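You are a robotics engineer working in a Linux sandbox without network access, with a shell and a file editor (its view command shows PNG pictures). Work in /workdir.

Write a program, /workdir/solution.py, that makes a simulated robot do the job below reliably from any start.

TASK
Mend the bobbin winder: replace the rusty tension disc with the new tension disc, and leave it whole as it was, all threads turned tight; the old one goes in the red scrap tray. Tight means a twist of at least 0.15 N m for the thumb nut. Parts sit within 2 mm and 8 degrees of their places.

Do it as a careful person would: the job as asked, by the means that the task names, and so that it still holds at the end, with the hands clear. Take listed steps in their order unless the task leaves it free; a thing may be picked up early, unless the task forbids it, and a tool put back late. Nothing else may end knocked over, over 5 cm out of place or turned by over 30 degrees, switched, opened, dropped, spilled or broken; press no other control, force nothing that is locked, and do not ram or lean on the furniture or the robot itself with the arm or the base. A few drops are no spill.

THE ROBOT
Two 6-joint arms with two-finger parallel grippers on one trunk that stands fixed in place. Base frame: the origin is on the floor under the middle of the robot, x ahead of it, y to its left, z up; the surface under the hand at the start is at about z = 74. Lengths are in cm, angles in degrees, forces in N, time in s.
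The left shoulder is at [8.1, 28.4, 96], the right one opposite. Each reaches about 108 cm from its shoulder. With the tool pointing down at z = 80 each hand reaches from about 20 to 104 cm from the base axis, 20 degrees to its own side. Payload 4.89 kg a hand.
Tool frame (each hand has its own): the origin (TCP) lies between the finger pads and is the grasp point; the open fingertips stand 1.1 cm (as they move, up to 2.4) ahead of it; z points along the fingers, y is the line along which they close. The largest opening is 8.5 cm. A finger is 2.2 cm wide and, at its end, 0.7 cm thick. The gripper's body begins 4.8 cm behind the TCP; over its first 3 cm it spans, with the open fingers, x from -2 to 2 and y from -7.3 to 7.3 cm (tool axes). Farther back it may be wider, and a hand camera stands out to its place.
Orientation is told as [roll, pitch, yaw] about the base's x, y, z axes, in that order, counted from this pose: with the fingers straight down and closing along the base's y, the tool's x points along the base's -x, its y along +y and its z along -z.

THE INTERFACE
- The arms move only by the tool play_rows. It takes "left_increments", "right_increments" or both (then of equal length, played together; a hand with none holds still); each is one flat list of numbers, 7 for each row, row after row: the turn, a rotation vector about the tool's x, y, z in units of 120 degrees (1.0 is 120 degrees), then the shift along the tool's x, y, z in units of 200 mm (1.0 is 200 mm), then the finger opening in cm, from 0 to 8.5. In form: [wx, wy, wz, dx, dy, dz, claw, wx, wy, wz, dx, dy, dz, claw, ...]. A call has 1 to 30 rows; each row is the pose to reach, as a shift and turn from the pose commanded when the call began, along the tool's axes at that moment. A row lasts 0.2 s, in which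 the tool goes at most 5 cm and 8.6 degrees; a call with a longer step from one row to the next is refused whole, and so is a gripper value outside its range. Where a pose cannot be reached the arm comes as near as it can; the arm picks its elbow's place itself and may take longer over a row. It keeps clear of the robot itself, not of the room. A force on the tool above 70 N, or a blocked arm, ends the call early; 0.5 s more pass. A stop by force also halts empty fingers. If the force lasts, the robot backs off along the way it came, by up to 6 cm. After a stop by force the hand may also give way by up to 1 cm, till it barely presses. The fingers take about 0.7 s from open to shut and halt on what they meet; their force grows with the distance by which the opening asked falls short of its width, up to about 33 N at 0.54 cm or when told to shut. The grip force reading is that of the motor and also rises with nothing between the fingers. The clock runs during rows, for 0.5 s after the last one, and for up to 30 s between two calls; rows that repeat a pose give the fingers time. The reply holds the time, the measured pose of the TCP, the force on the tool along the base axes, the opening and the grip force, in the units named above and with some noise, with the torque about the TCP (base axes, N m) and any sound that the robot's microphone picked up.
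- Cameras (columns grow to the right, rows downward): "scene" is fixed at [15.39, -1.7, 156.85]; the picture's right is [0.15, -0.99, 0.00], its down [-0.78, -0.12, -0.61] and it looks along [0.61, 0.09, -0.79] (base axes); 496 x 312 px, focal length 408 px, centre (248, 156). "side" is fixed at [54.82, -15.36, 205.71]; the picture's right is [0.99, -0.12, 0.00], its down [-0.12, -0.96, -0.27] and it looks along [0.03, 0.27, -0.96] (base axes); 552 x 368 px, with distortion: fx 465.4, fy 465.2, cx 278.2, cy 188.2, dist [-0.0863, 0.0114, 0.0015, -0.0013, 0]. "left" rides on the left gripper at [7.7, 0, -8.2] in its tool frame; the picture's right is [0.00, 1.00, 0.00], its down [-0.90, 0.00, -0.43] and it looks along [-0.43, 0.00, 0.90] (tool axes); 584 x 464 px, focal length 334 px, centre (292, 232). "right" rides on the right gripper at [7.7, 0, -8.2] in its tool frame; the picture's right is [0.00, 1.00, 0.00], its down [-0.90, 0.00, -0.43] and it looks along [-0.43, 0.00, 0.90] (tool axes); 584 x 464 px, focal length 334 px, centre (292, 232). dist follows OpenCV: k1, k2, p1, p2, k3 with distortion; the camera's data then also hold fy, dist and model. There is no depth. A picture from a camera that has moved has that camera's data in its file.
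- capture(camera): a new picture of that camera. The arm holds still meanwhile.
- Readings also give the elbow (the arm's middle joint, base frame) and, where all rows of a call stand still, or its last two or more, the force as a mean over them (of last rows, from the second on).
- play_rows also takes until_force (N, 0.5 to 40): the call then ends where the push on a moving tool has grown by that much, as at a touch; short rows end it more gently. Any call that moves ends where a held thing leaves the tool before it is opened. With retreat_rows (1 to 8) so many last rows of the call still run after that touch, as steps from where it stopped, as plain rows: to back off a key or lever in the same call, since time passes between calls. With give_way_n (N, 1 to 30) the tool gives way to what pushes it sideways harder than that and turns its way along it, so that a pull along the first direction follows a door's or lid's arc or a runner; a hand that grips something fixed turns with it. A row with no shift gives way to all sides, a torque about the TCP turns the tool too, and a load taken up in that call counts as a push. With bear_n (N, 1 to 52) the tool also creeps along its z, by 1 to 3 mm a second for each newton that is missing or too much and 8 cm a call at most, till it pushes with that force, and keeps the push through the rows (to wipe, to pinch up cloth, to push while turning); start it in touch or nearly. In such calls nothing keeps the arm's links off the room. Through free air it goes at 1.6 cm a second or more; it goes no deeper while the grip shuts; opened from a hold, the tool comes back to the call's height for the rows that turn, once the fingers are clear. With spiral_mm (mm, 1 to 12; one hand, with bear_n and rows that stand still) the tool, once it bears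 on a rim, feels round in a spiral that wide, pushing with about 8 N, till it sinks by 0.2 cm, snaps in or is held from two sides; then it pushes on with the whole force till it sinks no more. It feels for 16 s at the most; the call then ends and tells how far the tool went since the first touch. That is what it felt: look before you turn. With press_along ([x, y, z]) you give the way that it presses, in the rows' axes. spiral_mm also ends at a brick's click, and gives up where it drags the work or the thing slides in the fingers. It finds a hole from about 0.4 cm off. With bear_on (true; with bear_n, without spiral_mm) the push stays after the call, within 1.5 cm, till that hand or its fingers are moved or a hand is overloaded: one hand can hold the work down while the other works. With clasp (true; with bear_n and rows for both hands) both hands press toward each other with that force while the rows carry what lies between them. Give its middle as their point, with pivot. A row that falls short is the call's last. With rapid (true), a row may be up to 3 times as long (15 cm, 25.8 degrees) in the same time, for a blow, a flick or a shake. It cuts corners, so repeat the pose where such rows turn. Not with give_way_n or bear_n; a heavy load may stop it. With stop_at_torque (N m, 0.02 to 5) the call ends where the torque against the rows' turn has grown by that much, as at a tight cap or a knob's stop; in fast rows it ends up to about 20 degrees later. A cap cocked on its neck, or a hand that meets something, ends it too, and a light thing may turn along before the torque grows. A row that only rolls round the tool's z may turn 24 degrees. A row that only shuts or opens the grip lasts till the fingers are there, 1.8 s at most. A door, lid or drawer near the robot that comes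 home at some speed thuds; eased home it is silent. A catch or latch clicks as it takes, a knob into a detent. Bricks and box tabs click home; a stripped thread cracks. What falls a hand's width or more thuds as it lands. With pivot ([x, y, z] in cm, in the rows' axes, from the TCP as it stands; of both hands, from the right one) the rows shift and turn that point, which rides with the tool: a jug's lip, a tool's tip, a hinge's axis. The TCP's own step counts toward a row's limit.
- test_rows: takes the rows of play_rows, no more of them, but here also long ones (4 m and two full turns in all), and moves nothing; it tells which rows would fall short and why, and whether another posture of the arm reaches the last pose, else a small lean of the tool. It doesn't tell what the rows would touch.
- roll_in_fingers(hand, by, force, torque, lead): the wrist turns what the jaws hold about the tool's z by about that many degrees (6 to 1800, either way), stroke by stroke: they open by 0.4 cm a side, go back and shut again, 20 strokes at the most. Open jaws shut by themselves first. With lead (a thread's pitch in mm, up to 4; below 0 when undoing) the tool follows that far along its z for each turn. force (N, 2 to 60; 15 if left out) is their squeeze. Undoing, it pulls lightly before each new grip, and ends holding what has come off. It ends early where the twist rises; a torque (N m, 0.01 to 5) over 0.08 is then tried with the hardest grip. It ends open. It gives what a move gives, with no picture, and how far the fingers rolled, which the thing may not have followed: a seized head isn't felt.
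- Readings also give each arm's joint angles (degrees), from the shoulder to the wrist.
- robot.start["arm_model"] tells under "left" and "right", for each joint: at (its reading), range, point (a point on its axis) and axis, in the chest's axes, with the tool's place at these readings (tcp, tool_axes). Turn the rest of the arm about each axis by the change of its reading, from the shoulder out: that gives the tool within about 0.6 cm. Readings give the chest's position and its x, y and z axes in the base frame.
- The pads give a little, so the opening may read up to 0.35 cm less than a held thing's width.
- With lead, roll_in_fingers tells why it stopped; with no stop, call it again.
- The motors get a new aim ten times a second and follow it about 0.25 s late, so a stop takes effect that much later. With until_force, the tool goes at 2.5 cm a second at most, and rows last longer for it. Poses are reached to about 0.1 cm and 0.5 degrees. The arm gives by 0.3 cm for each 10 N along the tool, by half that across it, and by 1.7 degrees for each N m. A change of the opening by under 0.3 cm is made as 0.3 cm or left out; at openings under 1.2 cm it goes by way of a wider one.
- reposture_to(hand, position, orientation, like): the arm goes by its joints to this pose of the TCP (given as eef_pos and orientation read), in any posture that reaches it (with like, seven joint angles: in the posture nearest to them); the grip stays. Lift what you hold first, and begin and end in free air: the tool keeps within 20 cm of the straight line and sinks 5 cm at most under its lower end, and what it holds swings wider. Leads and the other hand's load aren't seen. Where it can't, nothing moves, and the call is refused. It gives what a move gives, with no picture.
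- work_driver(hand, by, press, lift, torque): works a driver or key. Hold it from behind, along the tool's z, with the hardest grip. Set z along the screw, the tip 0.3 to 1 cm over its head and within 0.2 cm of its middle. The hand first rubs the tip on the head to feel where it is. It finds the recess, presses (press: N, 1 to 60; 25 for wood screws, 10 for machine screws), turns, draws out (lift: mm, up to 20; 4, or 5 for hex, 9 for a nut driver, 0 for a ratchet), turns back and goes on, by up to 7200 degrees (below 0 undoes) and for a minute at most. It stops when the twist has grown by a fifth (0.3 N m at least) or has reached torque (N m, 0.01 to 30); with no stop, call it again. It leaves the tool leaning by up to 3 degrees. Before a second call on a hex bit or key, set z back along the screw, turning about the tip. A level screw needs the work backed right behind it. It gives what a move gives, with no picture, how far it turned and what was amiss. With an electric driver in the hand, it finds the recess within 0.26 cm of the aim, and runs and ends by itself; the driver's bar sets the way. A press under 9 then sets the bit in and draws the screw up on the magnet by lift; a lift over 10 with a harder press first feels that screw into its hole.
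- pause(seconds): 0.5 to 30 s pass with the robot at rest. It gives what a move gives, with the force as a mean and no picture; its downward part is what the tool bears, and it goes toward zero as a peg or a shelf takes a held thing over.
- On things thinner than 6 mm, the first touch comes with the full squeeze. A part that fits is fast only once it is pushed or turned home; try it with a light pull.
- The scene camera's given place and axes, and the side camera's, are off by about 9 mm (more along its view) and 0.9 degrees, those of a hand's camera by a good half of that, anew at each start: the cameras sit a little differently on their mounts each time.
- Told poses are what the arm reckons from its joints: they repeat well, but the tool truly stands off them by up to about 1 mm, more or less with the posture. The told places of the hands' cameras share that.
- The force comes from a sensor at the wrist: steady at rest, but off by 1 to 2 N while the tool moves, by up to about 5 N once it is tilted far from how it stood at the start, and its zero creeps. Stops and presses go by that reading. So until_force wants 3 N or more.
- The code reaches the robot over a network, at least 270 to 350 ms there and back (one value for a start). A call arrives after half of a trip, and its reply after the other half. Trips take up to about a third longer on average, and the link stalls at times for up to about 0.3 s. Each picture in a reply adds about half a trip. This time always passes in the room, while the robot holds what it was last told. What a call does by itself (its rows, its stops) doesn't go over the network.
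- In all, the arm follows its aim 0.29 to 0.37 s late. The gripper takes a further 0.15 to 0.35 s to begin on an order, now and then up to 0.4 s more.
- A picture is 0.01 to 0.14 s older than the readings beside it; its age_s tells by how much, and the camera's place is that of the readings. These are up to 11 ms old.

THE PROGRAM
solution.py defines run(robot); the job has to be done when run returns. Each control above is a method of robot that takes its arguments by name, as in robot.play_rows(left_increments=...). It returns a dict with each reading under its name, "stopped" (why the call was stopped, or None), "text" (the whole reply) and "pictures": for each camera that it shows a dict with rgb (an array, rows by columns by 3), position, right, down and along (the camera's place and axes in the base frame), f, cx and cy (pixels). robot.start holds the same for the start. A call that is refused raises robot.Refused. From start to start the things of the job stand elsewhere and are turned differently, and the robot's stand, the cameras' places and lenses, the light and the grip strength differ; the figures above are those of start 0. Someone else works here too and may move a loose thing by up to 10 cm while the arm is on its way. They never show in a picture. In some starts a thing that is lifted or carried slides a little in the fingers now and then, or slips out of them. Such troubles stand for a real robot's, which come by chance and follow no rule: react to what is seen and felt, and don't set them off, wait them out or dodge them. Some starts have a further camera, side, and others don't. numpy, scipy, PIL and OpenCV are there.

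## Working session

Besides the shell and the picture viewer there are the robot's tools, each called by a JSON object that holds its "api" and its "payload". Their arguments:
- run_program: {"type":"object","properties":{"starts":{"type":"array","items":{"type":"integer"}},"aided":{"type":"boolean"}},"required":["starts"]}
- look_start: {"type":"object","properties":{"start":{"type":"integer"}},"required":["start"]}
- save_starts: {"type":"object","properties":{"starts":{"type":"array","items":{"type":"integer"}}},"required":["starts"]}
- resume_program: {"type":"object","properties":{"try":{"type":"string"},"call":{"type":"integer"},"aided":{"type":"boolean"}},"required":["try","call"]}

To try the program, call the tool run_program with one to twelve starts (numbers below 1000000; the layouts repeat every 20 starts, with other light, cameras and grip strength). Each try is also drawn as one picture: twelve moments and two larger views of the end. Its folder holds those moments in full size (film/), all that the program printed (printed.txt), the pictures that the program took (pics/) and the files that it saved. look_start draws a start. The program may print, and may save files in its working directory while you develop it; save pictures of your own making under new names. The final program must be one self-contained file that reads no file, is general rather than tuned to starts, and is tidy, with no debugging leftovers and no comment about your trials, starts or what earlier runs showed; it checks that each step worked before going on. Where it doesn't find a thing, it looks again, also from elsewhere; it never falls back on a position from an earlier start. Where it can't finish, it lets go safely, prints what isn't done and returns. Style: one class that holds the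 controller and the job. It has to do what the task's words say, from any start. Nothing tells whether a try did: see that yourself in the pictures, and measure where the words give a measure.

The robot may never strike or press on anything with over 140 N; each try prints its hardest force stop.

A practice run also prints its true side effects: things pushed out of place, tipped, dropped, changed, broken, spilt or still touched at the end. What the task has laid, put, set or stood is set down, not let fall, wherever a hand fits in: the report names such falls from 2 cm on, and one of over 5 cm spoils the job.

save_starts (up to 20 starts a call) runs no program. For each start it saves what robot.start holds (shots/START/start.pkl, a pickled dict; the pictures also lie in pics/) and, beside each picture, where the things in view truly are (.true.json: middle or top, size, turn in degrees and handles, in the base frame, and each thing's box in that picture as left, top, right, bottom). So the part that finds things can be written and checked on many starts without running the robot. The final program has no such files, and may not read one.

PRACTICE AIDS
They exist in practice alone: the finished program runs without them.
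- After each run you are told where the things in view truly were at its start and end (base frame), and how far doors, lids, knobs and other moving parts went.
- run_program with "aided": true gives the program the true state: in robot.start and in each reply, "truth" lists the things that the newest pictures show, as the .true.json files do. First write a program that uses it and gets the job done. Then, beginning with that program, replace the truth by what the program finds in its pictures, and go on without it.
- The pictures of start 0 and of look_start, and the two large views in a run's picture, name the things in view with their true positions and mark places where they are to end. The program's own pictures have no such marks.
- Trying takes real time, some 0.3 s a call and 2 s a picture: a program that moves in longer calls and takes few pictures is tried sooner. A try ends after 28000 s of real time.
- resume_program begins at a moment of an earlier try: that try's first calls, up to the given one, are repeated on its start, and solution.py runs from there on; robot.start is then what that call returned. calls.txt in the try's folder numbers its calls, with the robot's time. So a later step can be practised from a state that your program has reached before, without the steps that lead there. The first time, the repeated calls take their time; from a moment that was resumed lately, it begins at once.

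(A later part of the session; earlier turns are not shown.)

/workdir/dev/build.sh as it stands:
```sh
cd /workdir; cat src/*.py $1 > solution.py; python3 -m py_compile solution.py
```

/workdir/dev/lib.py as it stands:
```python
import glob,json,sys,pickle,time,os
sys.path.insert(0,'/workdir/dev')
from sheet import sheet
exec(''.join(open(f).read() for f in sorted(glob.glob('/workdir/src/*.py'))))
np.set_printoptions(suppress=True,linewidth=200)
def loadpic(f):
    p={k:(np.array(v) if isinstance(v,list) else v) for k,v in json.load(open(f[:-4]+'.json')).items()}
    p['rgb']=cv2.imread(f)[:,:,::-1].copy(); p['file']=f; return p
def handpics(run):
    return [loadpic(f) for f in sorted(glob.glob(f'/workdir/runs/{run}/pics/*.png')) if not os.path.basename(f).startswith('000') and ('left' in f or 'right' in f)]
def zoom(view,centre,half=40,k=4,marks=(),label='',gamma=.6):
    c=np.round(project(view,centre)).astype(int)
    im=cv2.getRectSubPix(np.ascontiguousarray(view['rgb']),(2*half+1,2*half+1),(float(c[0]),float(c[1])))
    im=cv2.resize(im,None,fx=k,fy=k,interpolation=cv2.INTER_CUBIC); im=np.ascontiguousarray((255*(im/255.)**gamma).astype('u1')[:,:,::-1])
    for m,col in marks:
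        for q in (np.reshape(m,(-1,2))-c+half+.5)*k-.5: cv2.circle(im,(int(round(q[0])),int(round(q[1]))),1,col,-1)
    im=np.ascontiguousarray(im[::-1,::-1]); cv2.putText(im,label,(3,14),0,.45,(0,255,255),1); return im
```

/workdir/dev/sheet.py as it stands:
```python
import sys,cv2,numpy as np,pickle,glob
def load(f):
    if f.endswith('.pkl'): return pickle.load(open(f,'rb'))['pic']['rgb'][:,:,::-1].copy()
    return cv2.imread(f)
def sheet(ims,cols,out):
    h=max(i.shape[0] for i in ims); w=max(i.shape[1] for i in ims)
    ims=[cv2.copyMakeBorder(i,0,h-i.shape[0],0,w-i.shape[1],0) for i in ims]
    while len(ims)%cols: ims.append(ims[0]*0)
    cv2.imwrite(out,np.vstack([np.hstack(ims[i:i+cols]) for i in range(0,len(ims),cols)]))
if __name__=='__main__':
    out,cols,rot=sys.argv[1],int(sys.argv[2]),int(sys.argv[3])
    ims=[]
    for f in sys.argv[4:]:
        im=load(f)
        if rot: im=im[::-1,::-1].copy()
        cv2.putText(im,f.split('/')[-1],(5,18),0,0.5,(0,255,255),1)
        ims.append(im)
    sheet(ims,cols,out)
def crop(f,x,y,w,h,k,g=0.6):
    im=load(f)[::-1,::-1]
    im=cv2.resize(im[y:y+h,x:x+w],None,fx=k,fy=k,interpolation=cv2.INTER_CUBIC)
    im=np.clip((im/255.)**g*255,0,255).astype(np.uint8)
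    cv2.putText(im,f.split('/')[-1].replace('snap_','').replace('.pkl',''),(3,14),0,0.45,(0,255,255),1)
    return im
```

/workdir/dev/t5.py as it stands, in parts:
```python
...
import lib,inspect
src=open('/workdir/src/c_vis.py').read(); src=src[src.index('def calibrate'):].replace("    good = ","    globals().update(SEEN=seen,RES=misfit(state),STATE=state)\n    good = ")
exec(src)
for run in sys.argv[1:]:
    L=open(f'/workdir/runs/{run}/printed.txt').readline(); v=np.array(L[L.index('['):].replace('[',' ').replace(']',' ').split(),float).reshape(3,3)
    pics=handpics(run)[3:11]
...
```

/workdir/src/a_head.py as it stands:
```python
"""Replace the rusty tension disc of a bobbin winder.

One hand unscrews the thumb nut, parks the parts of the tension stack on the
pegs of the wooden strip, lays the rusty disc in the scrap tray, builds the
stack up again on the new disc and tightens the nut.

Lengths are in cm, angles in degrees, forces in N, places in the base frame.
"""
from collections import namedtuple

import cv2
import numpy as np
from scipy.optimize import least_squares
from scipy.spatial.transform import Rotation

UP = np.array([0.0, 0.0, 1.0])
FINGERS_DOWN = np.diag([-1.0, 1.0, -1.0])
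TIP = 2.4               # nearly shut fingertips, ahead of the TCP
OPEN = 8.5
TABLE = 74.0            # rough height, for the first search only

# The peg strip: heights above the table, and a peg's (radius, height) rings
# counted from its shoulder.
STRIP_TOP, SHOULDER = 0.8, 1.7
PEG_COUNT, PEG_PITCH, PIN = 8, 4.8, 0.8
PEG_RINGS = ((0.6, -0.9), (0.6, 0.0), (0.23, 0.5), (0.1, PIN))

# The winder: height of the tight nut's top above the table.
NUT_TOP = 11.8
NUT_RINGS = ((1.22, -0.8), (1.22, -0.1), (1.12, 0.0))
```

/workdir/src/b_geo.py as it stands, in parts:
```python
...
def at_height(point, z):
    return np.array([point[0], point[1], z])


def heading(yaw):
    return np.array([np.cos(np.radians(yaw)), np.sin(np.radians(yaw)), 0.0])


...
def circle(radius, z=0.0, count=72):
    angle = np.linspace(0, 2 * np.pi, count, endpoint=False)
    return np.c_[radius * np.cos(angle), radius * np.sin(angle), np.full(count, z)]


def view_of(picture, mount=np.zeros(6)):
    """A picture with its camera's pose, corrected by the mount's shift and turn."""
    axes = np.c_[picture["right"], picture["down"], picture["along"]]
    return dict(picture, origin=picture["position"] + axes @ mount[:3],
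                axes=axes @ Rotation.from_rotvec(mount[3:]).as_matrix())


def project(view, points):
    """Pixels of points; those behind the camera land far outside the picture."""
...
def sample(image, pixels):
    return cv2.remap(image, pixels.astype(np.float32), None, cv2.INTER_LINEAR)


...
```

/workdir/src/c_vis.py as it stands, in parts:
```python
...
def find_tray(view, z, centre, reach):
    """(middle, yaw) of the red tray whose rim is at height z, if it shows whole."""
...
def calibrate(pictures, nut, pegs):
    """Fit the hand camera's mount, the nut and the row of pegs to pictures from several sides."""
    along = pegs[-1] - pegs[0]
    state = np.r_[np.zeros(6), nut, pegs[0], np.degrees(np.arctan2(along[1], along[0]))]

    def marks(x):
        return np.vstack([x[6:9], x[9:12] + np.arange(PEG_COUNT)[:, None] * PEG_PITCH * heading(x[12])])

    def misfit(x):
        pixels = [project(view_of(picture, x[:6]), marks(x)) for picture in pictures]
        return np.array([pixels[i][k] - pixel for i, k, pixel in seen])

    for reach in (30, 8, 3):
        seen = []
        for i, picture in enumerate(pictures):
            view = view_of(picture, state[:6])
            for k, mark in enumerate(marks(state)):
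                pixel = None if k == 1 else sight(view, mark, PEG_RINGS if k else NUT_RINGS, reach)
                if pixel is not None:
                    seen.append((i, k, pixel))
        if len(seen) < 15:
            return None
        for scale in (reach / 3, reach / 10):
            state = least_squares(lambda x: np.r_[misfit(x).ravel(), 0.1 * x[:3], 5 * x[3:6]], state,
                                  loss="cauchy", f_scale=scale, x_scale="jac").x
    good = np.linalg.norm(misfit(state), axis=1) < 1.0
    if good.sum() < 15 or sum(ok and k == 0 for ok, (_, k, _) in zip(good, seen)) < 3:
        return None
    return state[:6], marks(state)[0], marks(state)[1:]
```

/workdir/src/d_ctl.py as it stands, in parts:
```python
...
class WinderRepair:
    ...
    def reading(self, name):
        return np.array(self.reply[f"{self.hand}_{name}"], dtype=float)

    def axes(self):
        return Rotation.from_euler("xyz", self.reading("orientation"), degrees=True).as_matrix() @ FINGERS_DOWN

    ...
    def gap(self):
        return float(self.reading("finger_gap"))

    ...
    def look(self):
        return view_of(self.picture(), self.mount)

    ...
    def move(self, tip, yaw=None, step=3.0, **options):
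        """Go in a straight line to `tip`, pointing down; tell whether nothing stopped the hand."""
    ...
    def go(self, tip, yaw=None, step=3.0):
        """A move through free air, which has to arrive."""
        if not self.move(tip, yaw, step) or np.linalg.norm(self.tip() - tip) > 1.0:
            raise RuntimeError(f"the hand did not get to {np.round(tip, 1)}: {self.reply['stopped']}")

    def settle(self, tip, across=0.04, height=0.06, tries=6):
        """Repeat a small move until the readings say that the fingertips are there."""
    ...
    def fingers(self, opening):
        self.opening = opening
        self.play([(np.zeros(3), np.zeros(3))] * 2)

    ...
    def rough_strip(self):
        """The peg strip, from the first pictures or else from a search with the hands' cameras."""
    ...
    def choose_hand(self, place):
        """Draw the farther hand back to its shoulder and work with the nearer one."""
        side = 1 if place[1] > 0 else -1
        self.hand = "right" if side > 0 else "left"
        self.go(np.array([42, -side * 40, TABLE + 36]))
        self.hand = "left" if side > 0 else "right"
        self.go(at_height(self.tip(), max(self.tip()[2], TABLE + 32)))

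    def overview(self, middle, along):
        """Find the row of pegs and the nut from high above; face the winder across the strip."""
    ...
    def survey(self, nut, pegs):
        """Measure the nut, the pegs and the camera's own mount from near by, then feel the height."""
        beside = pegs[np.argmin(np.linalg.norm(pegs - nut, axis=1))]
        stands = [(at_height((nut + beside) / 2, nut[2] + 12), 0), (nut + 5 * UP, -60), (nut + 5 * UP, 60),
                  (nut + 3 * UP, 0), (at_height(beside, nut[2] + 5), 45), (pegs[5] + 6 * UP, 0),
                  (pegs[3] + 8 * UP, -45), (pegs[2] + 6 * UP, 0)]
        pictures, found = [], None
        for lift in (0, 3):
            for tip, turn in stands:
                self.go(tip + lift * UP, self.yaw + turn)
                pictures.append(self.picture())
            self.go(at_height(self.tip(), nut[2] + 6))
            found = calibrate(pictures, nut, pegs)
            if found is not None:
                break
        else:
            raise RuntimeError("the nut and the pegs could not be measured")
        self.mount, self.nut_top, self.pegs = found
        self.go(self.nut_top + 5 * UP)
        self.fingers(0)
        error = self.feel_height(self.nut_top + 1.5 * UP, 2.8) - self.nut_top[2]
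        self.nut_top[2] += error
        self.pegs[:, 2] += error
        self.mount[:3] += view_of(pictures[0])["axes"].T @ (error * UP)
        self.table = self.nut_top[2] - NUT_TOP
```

View /workdir/v/a.png

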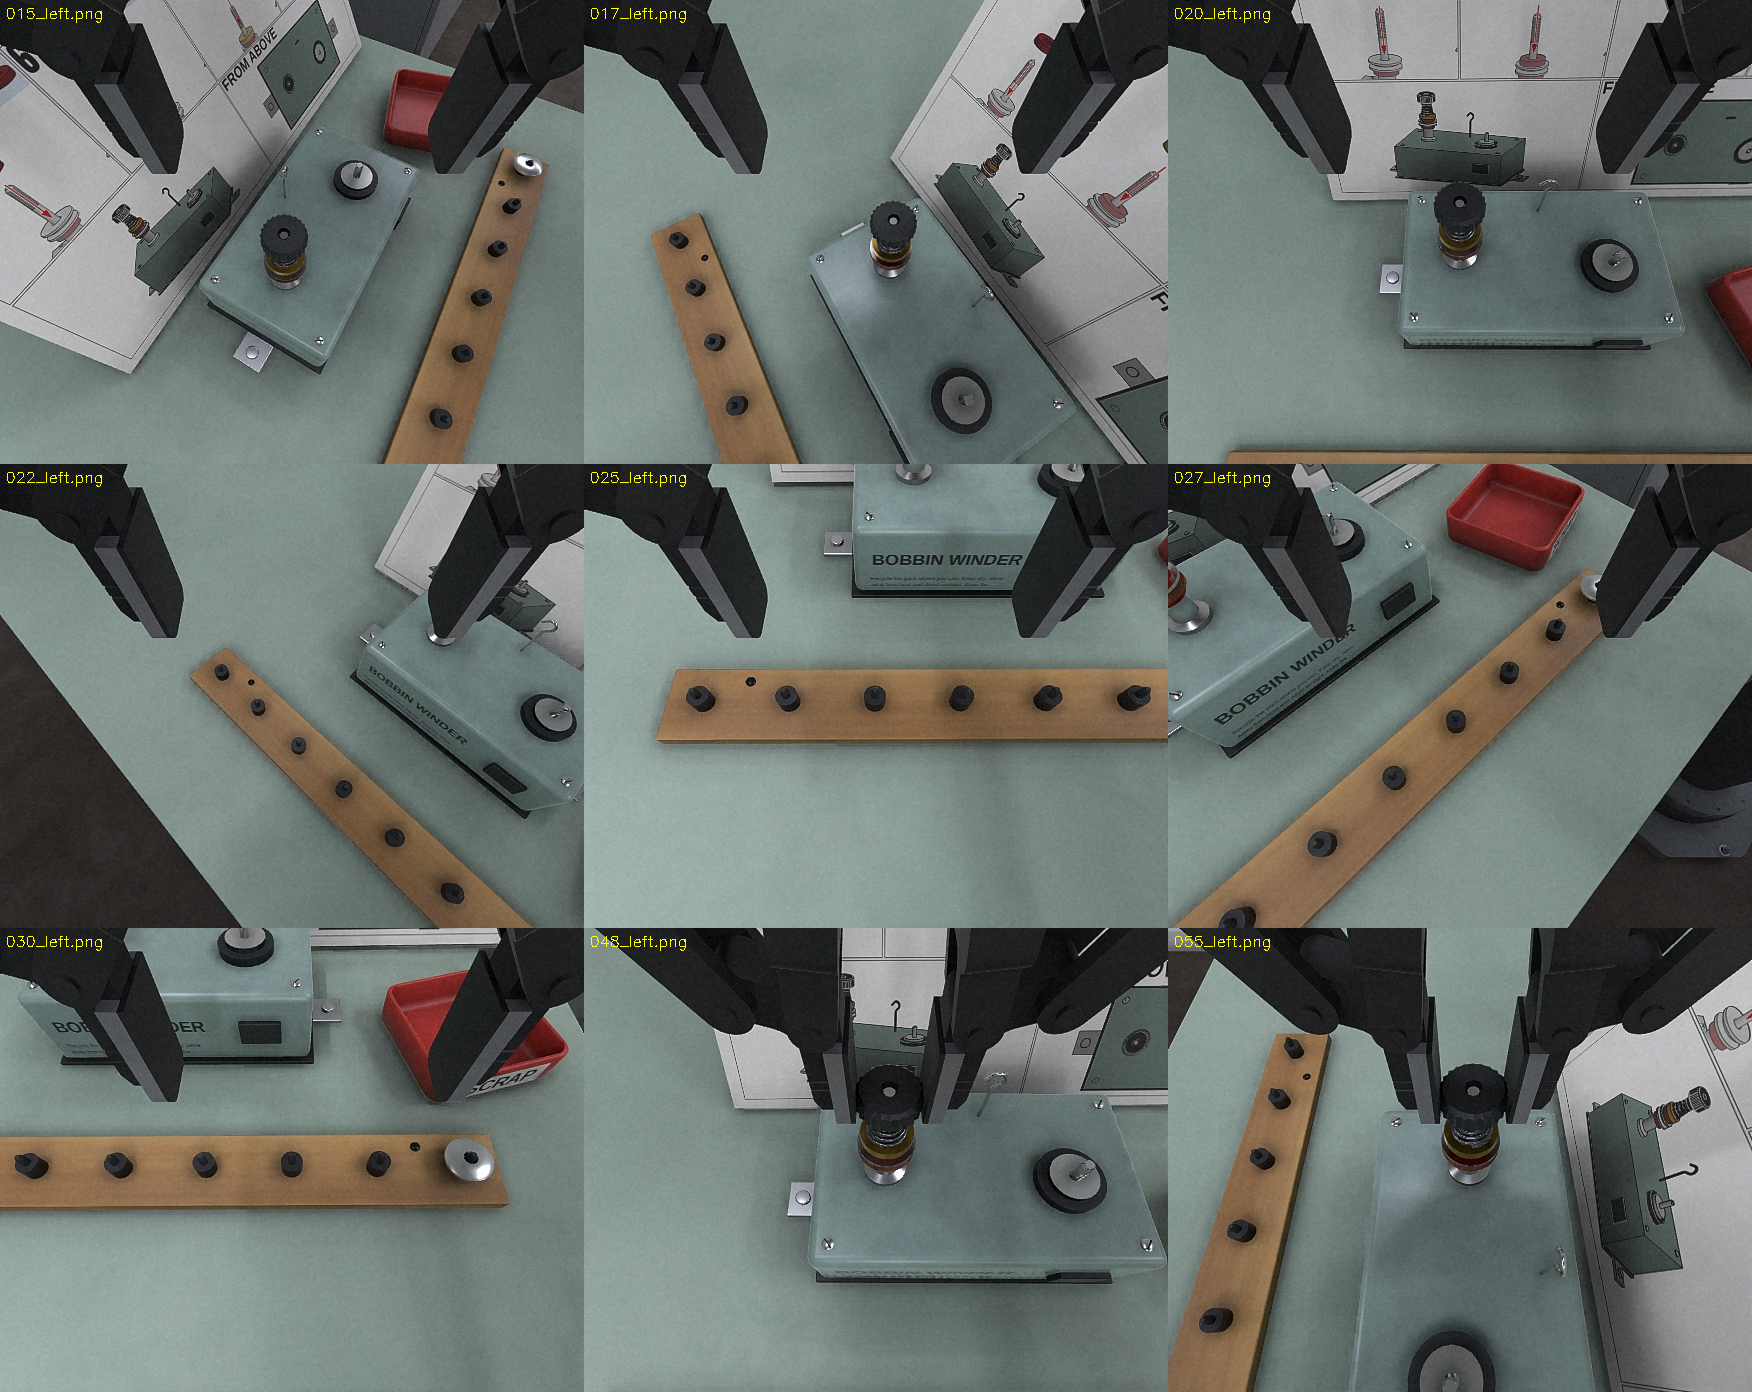

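```bash
cd /workdir; cat > dev/t6.py <<'E'
from lib import *
import re
for run in ['010_start0','010_start10','010_start12','010_start2','010_start3']:
    L=open(f'/workdir/runs/{run}/printed.txt').read().split('\n')
    v=np.array(L[0][L[0].index('['):].replace('[',' ').replace(']',' ').split(),float).reshape(3,3)
    P=handpics(run); pics=P[3:11]
    m,nut,pegs=calibrate(pics,v[0],np.linspace(v[1],v[2],8))
    out=[]
    for pic in pics[:3]+P[-2:]:
        A=np.c_[pic['right'],pic['down'],pic['along']]
        Ct=np.array([[0,1,0],[-.9,0,-.43],[-.43,0,.9]]).T; Ct/=np.linalg.norm(Ct,axis=0)
        R=A@Ct.T; tcp=pic['position']-R@[7.7,0,-8.2]
        view=view_of(pic,m)
        g=cv2.GaussianBlur(view['rgb'].astype('f4').mean(2),(0,0),.7)
        # mirror symmetry about plane y=y0 on plane z=2.0
        best=[]
        xs=np.arange(-1.2,2.5,.05); ys=np.arange(0.8,5.5,.03)
        for y0 in np.arange(-.3,.3,.01):
            def S(sg):
                X,Y=np.meshgrid(xs,ys); pts=tcp+np.dstack([X,y0+sg*Y,np.full_like(X,1.5)])@R.T
                return np.clip(sample(g,project(view,pts)),30,70)
            best.append((np.abs(S(1)-S(-1)).mean(),y0))
        out.append(round(min(best)[1],2))
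    print(run,m.round(2),out,L[2][7:],L[3][7:])
E
cd dev; python3 t6.py; cat ../runs/010_start0/pics/048_left.json; head -c 1500 ../runs/010_start0/calls.txt
```

```text
010_start0 [ 0.47  0.06  0.61 -0.01  0.    0.  ] [np.float64(0.01), np.float64(0.03), np.float64(0.01), np.float64(-0.04), np.float64(-0.03)] at [-0.04  0.   -0.01] held [-0.04 -0.08 -0.02] [ 0.6 -4.  -1.6]  at [0.06 0.04 0.06] held [-0.01  0.05  0.06] [-1.9  1.2  0.2]
010_start10 [ 0.09 -0.84  0.9   0.01  0.    0.01] [np.float64(-0.01), np.float64(0.0), np.float64(-0.01), np.float64(-0.02), np.float64(-0.02)] at [-0.01  0.09 -0.05] held [-0.01  0.07 -0.05] [ 0.8 -1.6 -1.1]  at [0.05 0.01 0.03] held [ 0.05 -0.07  0.02] [ 0.2 -3.  -0.6]
010_start12 [ 0.49 -0.21  0.55 -0.01 -0.   -0.01] [np.float64(0.07), np.float64(0.06), np.float64(0.07), np.float64(0.02), np.float64(0.03)] at [-0.01  0.01 -0.02] held [-0.02 -0.12  0.01] [ 0.  -3.4  0. ]  at [ 0.02 -0.02 -0.01] held [ 0.03 -0.03 -0.02] [-0.5 -2.5 -0. ]
010_start2 [ 0.04  0.54 -0.53 -0.    0.01  0.  ] [np.float64(-0.01), np.float64(-0.01), np.float64(-0.02), np.float64(-0.02), np.float64(-0.01)] at [-0.02 -0.03  0.05] held [0.01 0.09 0.03] [0.9 4.9 0.1]  at [-0.11 -0.03  0.  ] held [-0.11 -0.01  0.  ] [-0.   0.8 -0.3]
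010_start3 [ 0.06 -0.41 -0.    0.01  0.   -0.01] [np.float64(0.01), np.float64(0.01), np.float64(0.02), np.float64(0.0), np.float64(-0.01)] at [-0.   -0.02  0.01] held [ 0.   -0.01  0.  ] [-0.3  2.  -0. ]  at [ 0.08 -0.04  0.05] held [0.06 0.07 0.04] [ 0.4  2.2 -0.6]
{"position": [68.13, 16.67, 95.39], "right": [0.7039, 0.7103, -0.0044], "down": [0.6424, -0.634, 0.4306], "along": [0.3031, -0.3059, -0.9026], "f": 333.5, "cx": 292.0, "cy": 232.0, "age_s": 0.033}1 3.1 s play_rows
2 4.5 s play_rows
3 7.5 s play_rows
4 7.8 s capture
5 10.2 s play_rows
6 10.5 s capture
7 13.3 s play_rows
8 13.6 s capture
9 15.8 s play_rows
10 16.1 s capture
11 19.1 s play_rows
12 19.4 s capture
13 23.7 s play_rows
14 24.0 s capture
15 27.0 s play_rows
16 27.3 s capture
17 29.9 s play_rows
18 30.2 s capture
19 32.8 s play_rows
20 33.1 s capture
21 35.7 s play_rows
22 36.0 s capture
23 38.6 s play_rows
24 38.9 s capture
25 41.1 s play_rows
26 45.4 s play_rows
27 47.6 s play_rows
28 49.2 s play_rows
29 53.0 s play_rows
30 54.6 s play_rows
31 56.2 s play_rows
32 57.6 s play_rows
33 59.6 s play_rows
34 61.1 s play_rows
35 62.5 s play_rows
36 64.0 s play_rows
37 65.8 s play_rows
38 66.1 s capture
39 68.5 s play_rows
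40 72.1 s play_rows
41 73.5 s play_rows
42 74.9 s play_rows
43 76.7 s play_rows
44 77.0 s capture
45 79.4 s play_rows
46 83.0 s play_rows
```

```bash
cd /workdir; cat > dev/t6.py <<'E'
from lib import *
ims=[]
for run in ['010_start0','010_start12','010_start2']:
    L=open(f'/workdir/runs/{run}/printed.txt').read().split('\n')
    v=np.array(L[0][L[0].index('['):].replace('[',' ').replace(']',' ').split(),float).reshape(3,3)
    P=handpics(run); pics=P[3:11]
    m,nut,pegs=calibrate(pics,v[0],np.linspace(v[1],v[2],8))
    print(run,m,nut)
    for pic in [pics[1],pics[2],pics[3]]+P[-2:]:
        view=view_of(pic,m)
        marks=[(project(view,nut+circle(1.22,-.1,24)),(0,255,0)),(project(view,nut+circle(.35,0,12)),(0,0,255)),(project(view,nut+circle(1.3,-4.1,24)),(255,0,0))]
        ims.append(zoom(view,nut-1.5*UP,62,3,marks,run[4:]))
sheet(ims,5,'/workdir/v/a.png')
E
cd dev; python3 t6.py
```

```text
010_start0 [ 0.47463246  0.05599342  0.61117515 -0.00763889  0.00225259  0.0004012 ] [73.52045441 11.2938937  85.3591621 ]
010_start12 [ 0.48712806 -0.2112317   0.55347361 -0.00675237 -0.00061895 -0.00876133] [ 69.96889229 -38.93236608  85.08535074]
010_start2 [ 0.04397173  0.54092938 -0.53409012 -0.00377042  0.00749612  0.00373407] [ 59.66599941 -33.98603618  86.65418893]
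```

View /workdir/v/a.png

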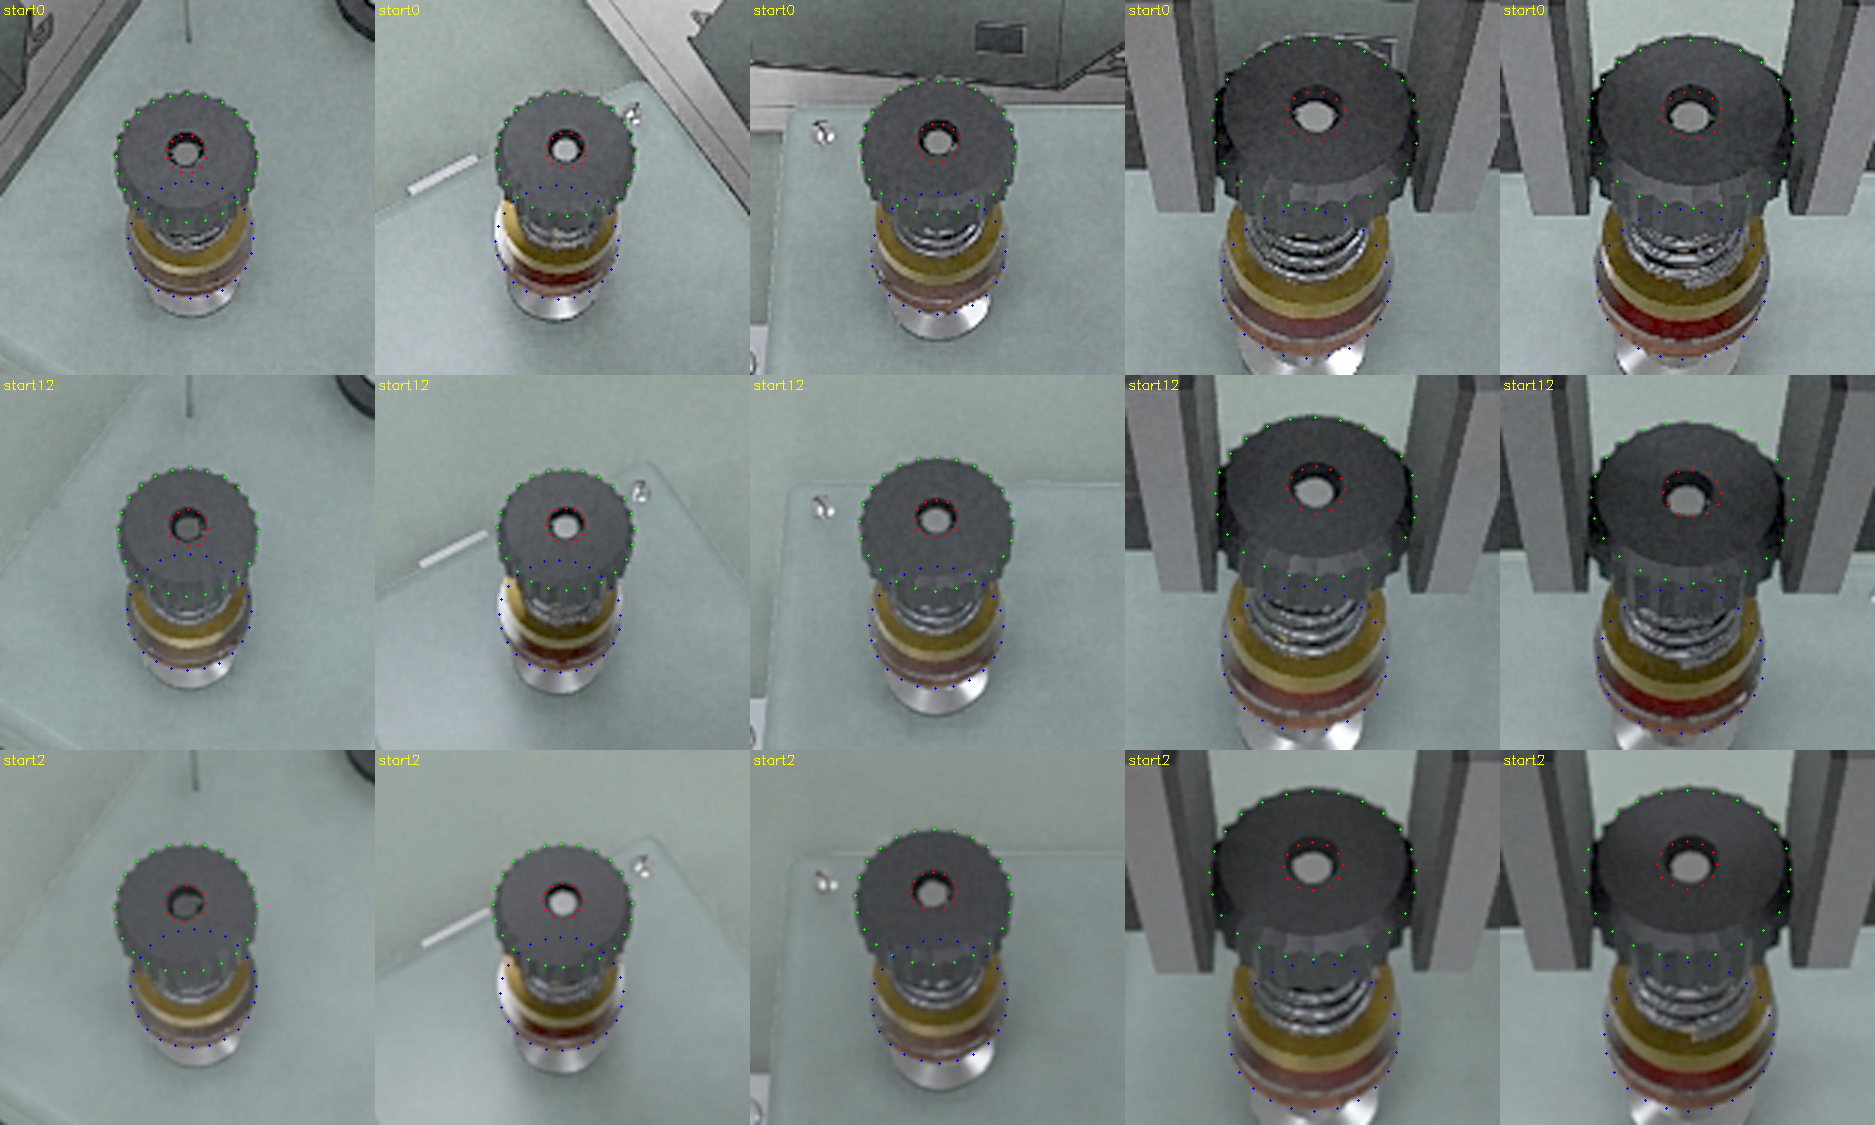

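```bash
cd /workdir; python3 - <<'E'
import re
p='src/a_head.py'; s=open(p).read()
s+='''POST_TIP = -0.4

# A part of the stack. Its foot is counted from the tight nut's top; `take` and `give` are the
# fingertips' heights over that foot as they take it off the post and as they put it back.
Part = namedtuple("Part", "name width foot take give")
NUT = Part("thumb nut", 2.48, -1.4, 0.4, 0.4)
SPRING = Part("spring", 1.82, -2.8, 0.1, 0.1)
BRASS = Part("brass washer", 2.3, -3.2, -0.15, -0.25)
FELT = Part("felt washer", 2.0, -3.6, 0.12, 0.1)
UPPER = Part("upper disc", 2.6, -3.9, -0.06, 0.0)
RUSTY = Part("rusty disc", 2.6, -4.2, -0.25, -0.25)
NEW = RUSTY._replace(name="new disc")
PEG_BITE = -0.3         # the fingertips' height over a part's foot on a peg

TRAY_FLOOR, TRAY_RIM = 0.4, 2.5
TIGHT = 0.22            # N m
'''
open(p,'w').write(s)
p='src/c_vis.py'; s=open(p).read()
s=s.replace("np.r_[misfit(x).ravel(), 0.1 * x[:3], 5 * x[3:6]], state,\n                                  loss=","np.r_[misfit(x).ravel(), 0.1 * x[:3], 5 * x[3:6], 5 * (x[8] - nut[2])],\n                                  state, loss=")
open(p,'w').write(s)
p='src/d_ctl.py'; s=open(p).read()
s=s.replace("""        self.nut_top[2] += error
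        self.pegs[:, 2] += error
        self.mount[:3] += view_of(pictures[0])["axes"].T @ (error * UP)
        self.table = self.nut_top[2] - NUT_TOP
""","""        self.nut_top[2] += error
        self.mount[:3] += view_of(pictures[0])["axes"].T @ (error * UP)
        self.table = self.nut_top[2] - NUT_TOP
        self.pegs[:, 2] = self.table + SHOULDER
""")
open(p,'w').write(s)
open('src/e_job.py','w').write('''
    # ---- handling parts

    def on_post(self, height):
        return self.nut_top + height * UP

    def travel(self, place):
        """Go over the winder's top to above a place, then down to it."""
        clear = self.nut_top[2] + 3
        if np.linalg.norm((self.tip() - place)[:2]) > 0.6:
            if self.tip()[2] < clear - 0.5:
                self.go(at_height(self.tip(), clear))
            self.go(at_height(place, max(clear, place[2])))
        self.go(place)

    def lower(self, tip, step=0.25, force=4):
        """Sink gently to `tip`; tell whether the hand got there without a touch."""
        return self.move(tip, step=step, until_force=force)

    def holds(self, part):
        return -0.25 < self.gap() - part.width < 0.2 and self.reading("grip_force") > 8

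    def grip(self, part, tip, hover):
        """Close the fingers on a part, coming down from the height `hover`."""
        self.travel(at_height(tip, hover))
        self.fingers(part.width + 1.0)
        self.settle(at_height(tip, hover), 0.08, 0.3)
        self.lower(tip + 0.15 * UP, 0.4)
        self.settle(tip, 0.05, 0.025, 8)
        self.note("grip " + part.name, tip)
        self.fingers(part.width - 0.6)
        return self.holds(part)

    def release(self, part):
        self.fingers(part.width + 1.0)

    def roll(self, degrees, **options):
        self.reply = self.robot.roll_in_fingers(hand=self.hand, by=degrees, lead=np.sign(degrees), **options)
        return self.reply["stopped"] or ""

    def unscrew(self):
        """Turn the nut until it comes off, and keep it in the fingers."""
        tip = self.on_post(NUT.foot + NUT.take)
        if not self.grip(NUT, tip, self.nut_top[2] + 0.6):
            raise RuntimeError("the thumb nut could not be gripped")
        for turn in range(12):
            said = self.roll(-360, force=15 if turn else 30)
            self.note("roll", tip)
            if "come off" in said:
                self.opening = NUT.width - 0.6
                return
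            self.opening = NUT.width + 1.0
            self.settle(at_height(tip, self.tip()[2]), 0.06, 0.2)
        raise RuntimeError("the thumb nut did not come off")

    def lift_off(self):
        """Draw the held part straight up over the post's tip."""
        if not self.move(at_height(self.tip(), self.nut_top[2] + 1.5), step=0.5, until_force=15):
            raise RuntimeError("a part sticks on the post")

    def take_off(self, part):
        """Take the topmost part off the post, and only that one."""
        for change in (0, 0.04, -0.04, 0.08, -0.08, 0, 0.04, -0.04):
            tip = self.on_post(part.foot + part.take + change)
            if self.grip(part, tip, self.nut_top[2] + 0.3):
                self.move(at_height(self.tip(), self.nut_top[2] + POST_TIP - 0.8), step=0.3, until_force=15)
                if self.holds(part) and self.alone(part):
                    return self.lift_off()
                self.lower(tip)
            self.note("failed " + part.name, tip)
            self.release(part)
        raise RuntimeError(f"the {part.name} could not be taken off")

    def park(self, part, peg):
        self.travel(peg + (part.take + PIN + 0.6) * UP)
        self.settle(peg + (part.take + PIN + 0.6) * UP, 0.05, 0.2)
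        self.snap("over peg " + part.name)
        self.lower(peg + (part.take + 0.03) * UP, 0.15)
        self.note("parked " + part.name, peg + part.take * UP)
        self.release(part)
        self.go(peg + 3 * UP)
        self.snap("on peg " + part.name)

    def fetch(self, part, peg, bite):
        if not self.grip(part, peg + bite * UP, peg[2] + 2.5):
            raise RuntimeError(f"the {part.name} could not be gripped")
        self.move(at_height(self.tip(), peg[2] + 2.5), step=0.4, until_force=15)
        self.snap("fetched " + part.name)

    def put_on(self, part, bite):
        above = self.on_post(POST_TIP + bite + 0.7)
        self.travel(above)
        self.settle(above, 0.03, 0.2, 8)
        self.snap("over post " + part.name)
        self.lower(self.on_post(POST_TIP + bite - 0.8), 0.12)
        self.note("entered " + part.name, self.on_post(POST_TIP + bite - 0.8))
        self.lower(self.on_post(part.foot + part.give + 0.03), 0.3)
        self.note("put " + part.name, self.on_post(part.foot + part.give))
        self.release(part)
        self.go(self.on_post(0.8))
        self.snap("on post " + part.name)

    def locate_tray(self, guess):
        for _ in range(4):
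            self.travel(at_height(guess, self.table + 16))
            found = find_tray(self.look(), self.table + TRAY_RIM, guess, 25)
            if found is None:
                raise RuntimeError("the scrap tray was not found")
            if np.linalg.norm((found[0] - guess)[:2]) < 1.0:
                return found[0]
            guess = found[0]

    def scrap(self):
        tray = self.locate_tray(self.pegs[0] + 10 * heading(self.yaw))
        self.go(tray + 2 * UP)
        self.lower(at_height(tray, self.table + TRAY_FLOOR - 0.3), 0.2, 3)
        self.note("tray", at_height(tray, self.table + TRAY_FLOOR))
        self.release(RUSTY)
        self.go(at_height(tray, self.table + 12))
        self.snap("in tray")

    def screw_on(self):
        above = self.on_post(POST_TIP + NUT.take + 0.7)
        self.travel(above)
        self.settle(above, 0.03, 0.2, 8)
        self.snap("over post nut")
        self.lower(self.on_post(NUT.foot + NUT.take), 0.1)
        self.note("nut set", self.on_post(NUT.foot + NUT.take))
        for turn in range(12):
            said = self.roll(360, force=15, torque=TIGHT)
            self.note("roll", self.on_post(NUT.foot + NUT.take))
            self.opening = NUT.width + 1.0
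            if said and "no stop" not in said:
                break
            self.settle(at_height(self.nut_top, self.tip()[2]), 0.06, 0.2)
        self.go(self.on_post(3))
        self.snap("end")

    def mend(self):
        middle, along = self.rough_strip()
        self.choose_hand(middle)
        self.survey(*self.overview(middle, along))
        self.unscrew()
        self.lift_off()
        self.park(NUT, self.pegs[6])
        places = dict(zip((SPRING, BRASS, FELT, UPPER), self.pegs[5:1:-1]))
        for part, peg in places.items():
            self.take_off(part)
            self.park(part, peg)
        self.take_off(RUSTY)
        self.scrap()
        for part, peg in [(NEW, self.pegs[0]), *reversed(places.items())]:
            self.fetch(part, peg, PEG_BITE)
            self.put_on(part, PEG_BITE)
        self.fetch(NUT, self.pegs[6], NUT.take)
        self.screw_on()
        self.go(self.on_post(15))
''')
open('dev/tail_full.py','w').write('''

import json
class Dev(WinderRepair):
    log = []
    def note(self, tag, tip):
        e = self.axes().T @ (self.tip() - tip)
        print(f"{self.reply['t']:.0f} {tag}: e {e[0]:+.2f} {e[1]:+.2f} up {-e[2]:+.2f} F {self.reading('wrist_force').round(0)} gap {self.gap()} yaw {self.reading('orientation')[2]:.0f} {self.reply['stopped'] or ''}")
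        if tag == 'roll': print('   |', self.reply['text'][-330:].replace('\\n', ' '))
    def snap(self, tag):
        r = self.robot.capture(camera=self.hand)
        self.things = [t for t in r.get('truth') or [] if 'centre' in t]
        self.log.append(dict(tag=tag, pos=r['pictures'][self.hand]['position'].tolist() if hasattr(r['pictures'][self.hand]['position'], 'tolist') else r['pictures'][self.hand]['position'],
                             tip=self.tip().tolist(), axes=self.axes().tolist(), gap=self.gap(), truth=self.things, t=r.get('t')))
        json.dump(dict(mount=self.mount.tolist(), nut=self.nut_top.tolist(), pegs=self.pegs.tolist(), yaw=float(self.yaw), log=self.log), open('log.json', 'w'))
        near = [t for t in self.things if np.linalg.norm((t['centre'] - self.tip())[:2]) < 3]
        print('    see', tag, [(t['name'][:5], t['centre'][2], t['tilt']) for t in near])
    def alone(self, part):
        self.snap('lifted ' + part.name)
        up = [t for t in self.things if np.linalg.norm((t['centre'] - self.tip())[:2]) < 1 and t['centre'][2] > self.tip()[2] - 1.0]
        return len(up) == 1


def run(robot):
    Dev(robot).mend()
''')
E
sh dev/build.sh dev/tail_full.py; python3 -c "
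import json,glob
t=json.load(open(glob.glob('shots/0/pics/*scene.true.json')[0] if glob.glob('shots/0/pics/*scene.true.json') else glob.glob('shots/0/**/*.true.json',recursive=True)[0]))
print(str(t)[:1800])"
```

```text
{'time_s': 0.0, 'things': [{'name': 'tension disc', 'centre': [48.6, 5.5, 75.9], 'size': [2.6, 2.6, 0.3], 'yaw': -135.0, 'tilt': 180, 'foot_top_z': [75.7, 76.0], 'box': [236, 261, 248, 274]}, {'name': 'tension disc', 'centre': [73.4, 11.2, 82.0], 'size': [2.6, 2.6, 0.3], 'yaw': -135.0, 'tilt': 0, 'foot_top_z': [81.9, 82.2]}, {'name': 'brass washer', 'centre': [73.4, 11.2, 82.8], 'size': [2.3, 2.3, 0.4], 'yaw': -135.0, 'tilt': 0, 'foot_top_z': [82.6, 83.0]}, {'name': 'tension spring', 'centre': [73.4, 11.2, 83.7], 'size': [1.9, 1.9, 1.4], 'yaw': -135.0, 'tilt': 0, 'foot_top_z': [83.0, 84.4]}, {'name': 'thumb nut', 'centre': [73.4, 11.2, 85.1], 'size': [2.5, 2.5, 1.4], 'yaw': -135.0, 'tilt': 0, 'foot_top_z': [84.4, 85.8], 'box': [228, 139, 239, 150]}, {'name': 'rusty tension disc', 'centre': [73.4, 11.2, 81.7], 'size': [2.6, 2.6, 0.3], 'yaw': -135.0, 'tilt': 180, 'foot_top_z': [81.6, 81.9]}, {'name': 'red scrap tray', 'top': [54.0, -3.3, 74.4], 'size': [8.0, 8.0], 'yaw': -29.0}, {'name': 'winder leaflet', 'centre': [78.3, -7.7, 87.3], 'size': [42.0, 19.3, 26.5], 'yaw': -134.0, 'tilt': 0, 'foot_top_z': [74.0, 100.5], 'box': [233, 29, 432, 248]}, {'name': 'scrap tray', 'centre': [54.0, -3.3, 75.2], 'size': [9.0, 9.0, 2.5], 'yaw': -119.0, 'tilt': 0, 'foot_top_z': [74.0, 76.5], 'box': [259, 223, 314, 278]}]}
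```

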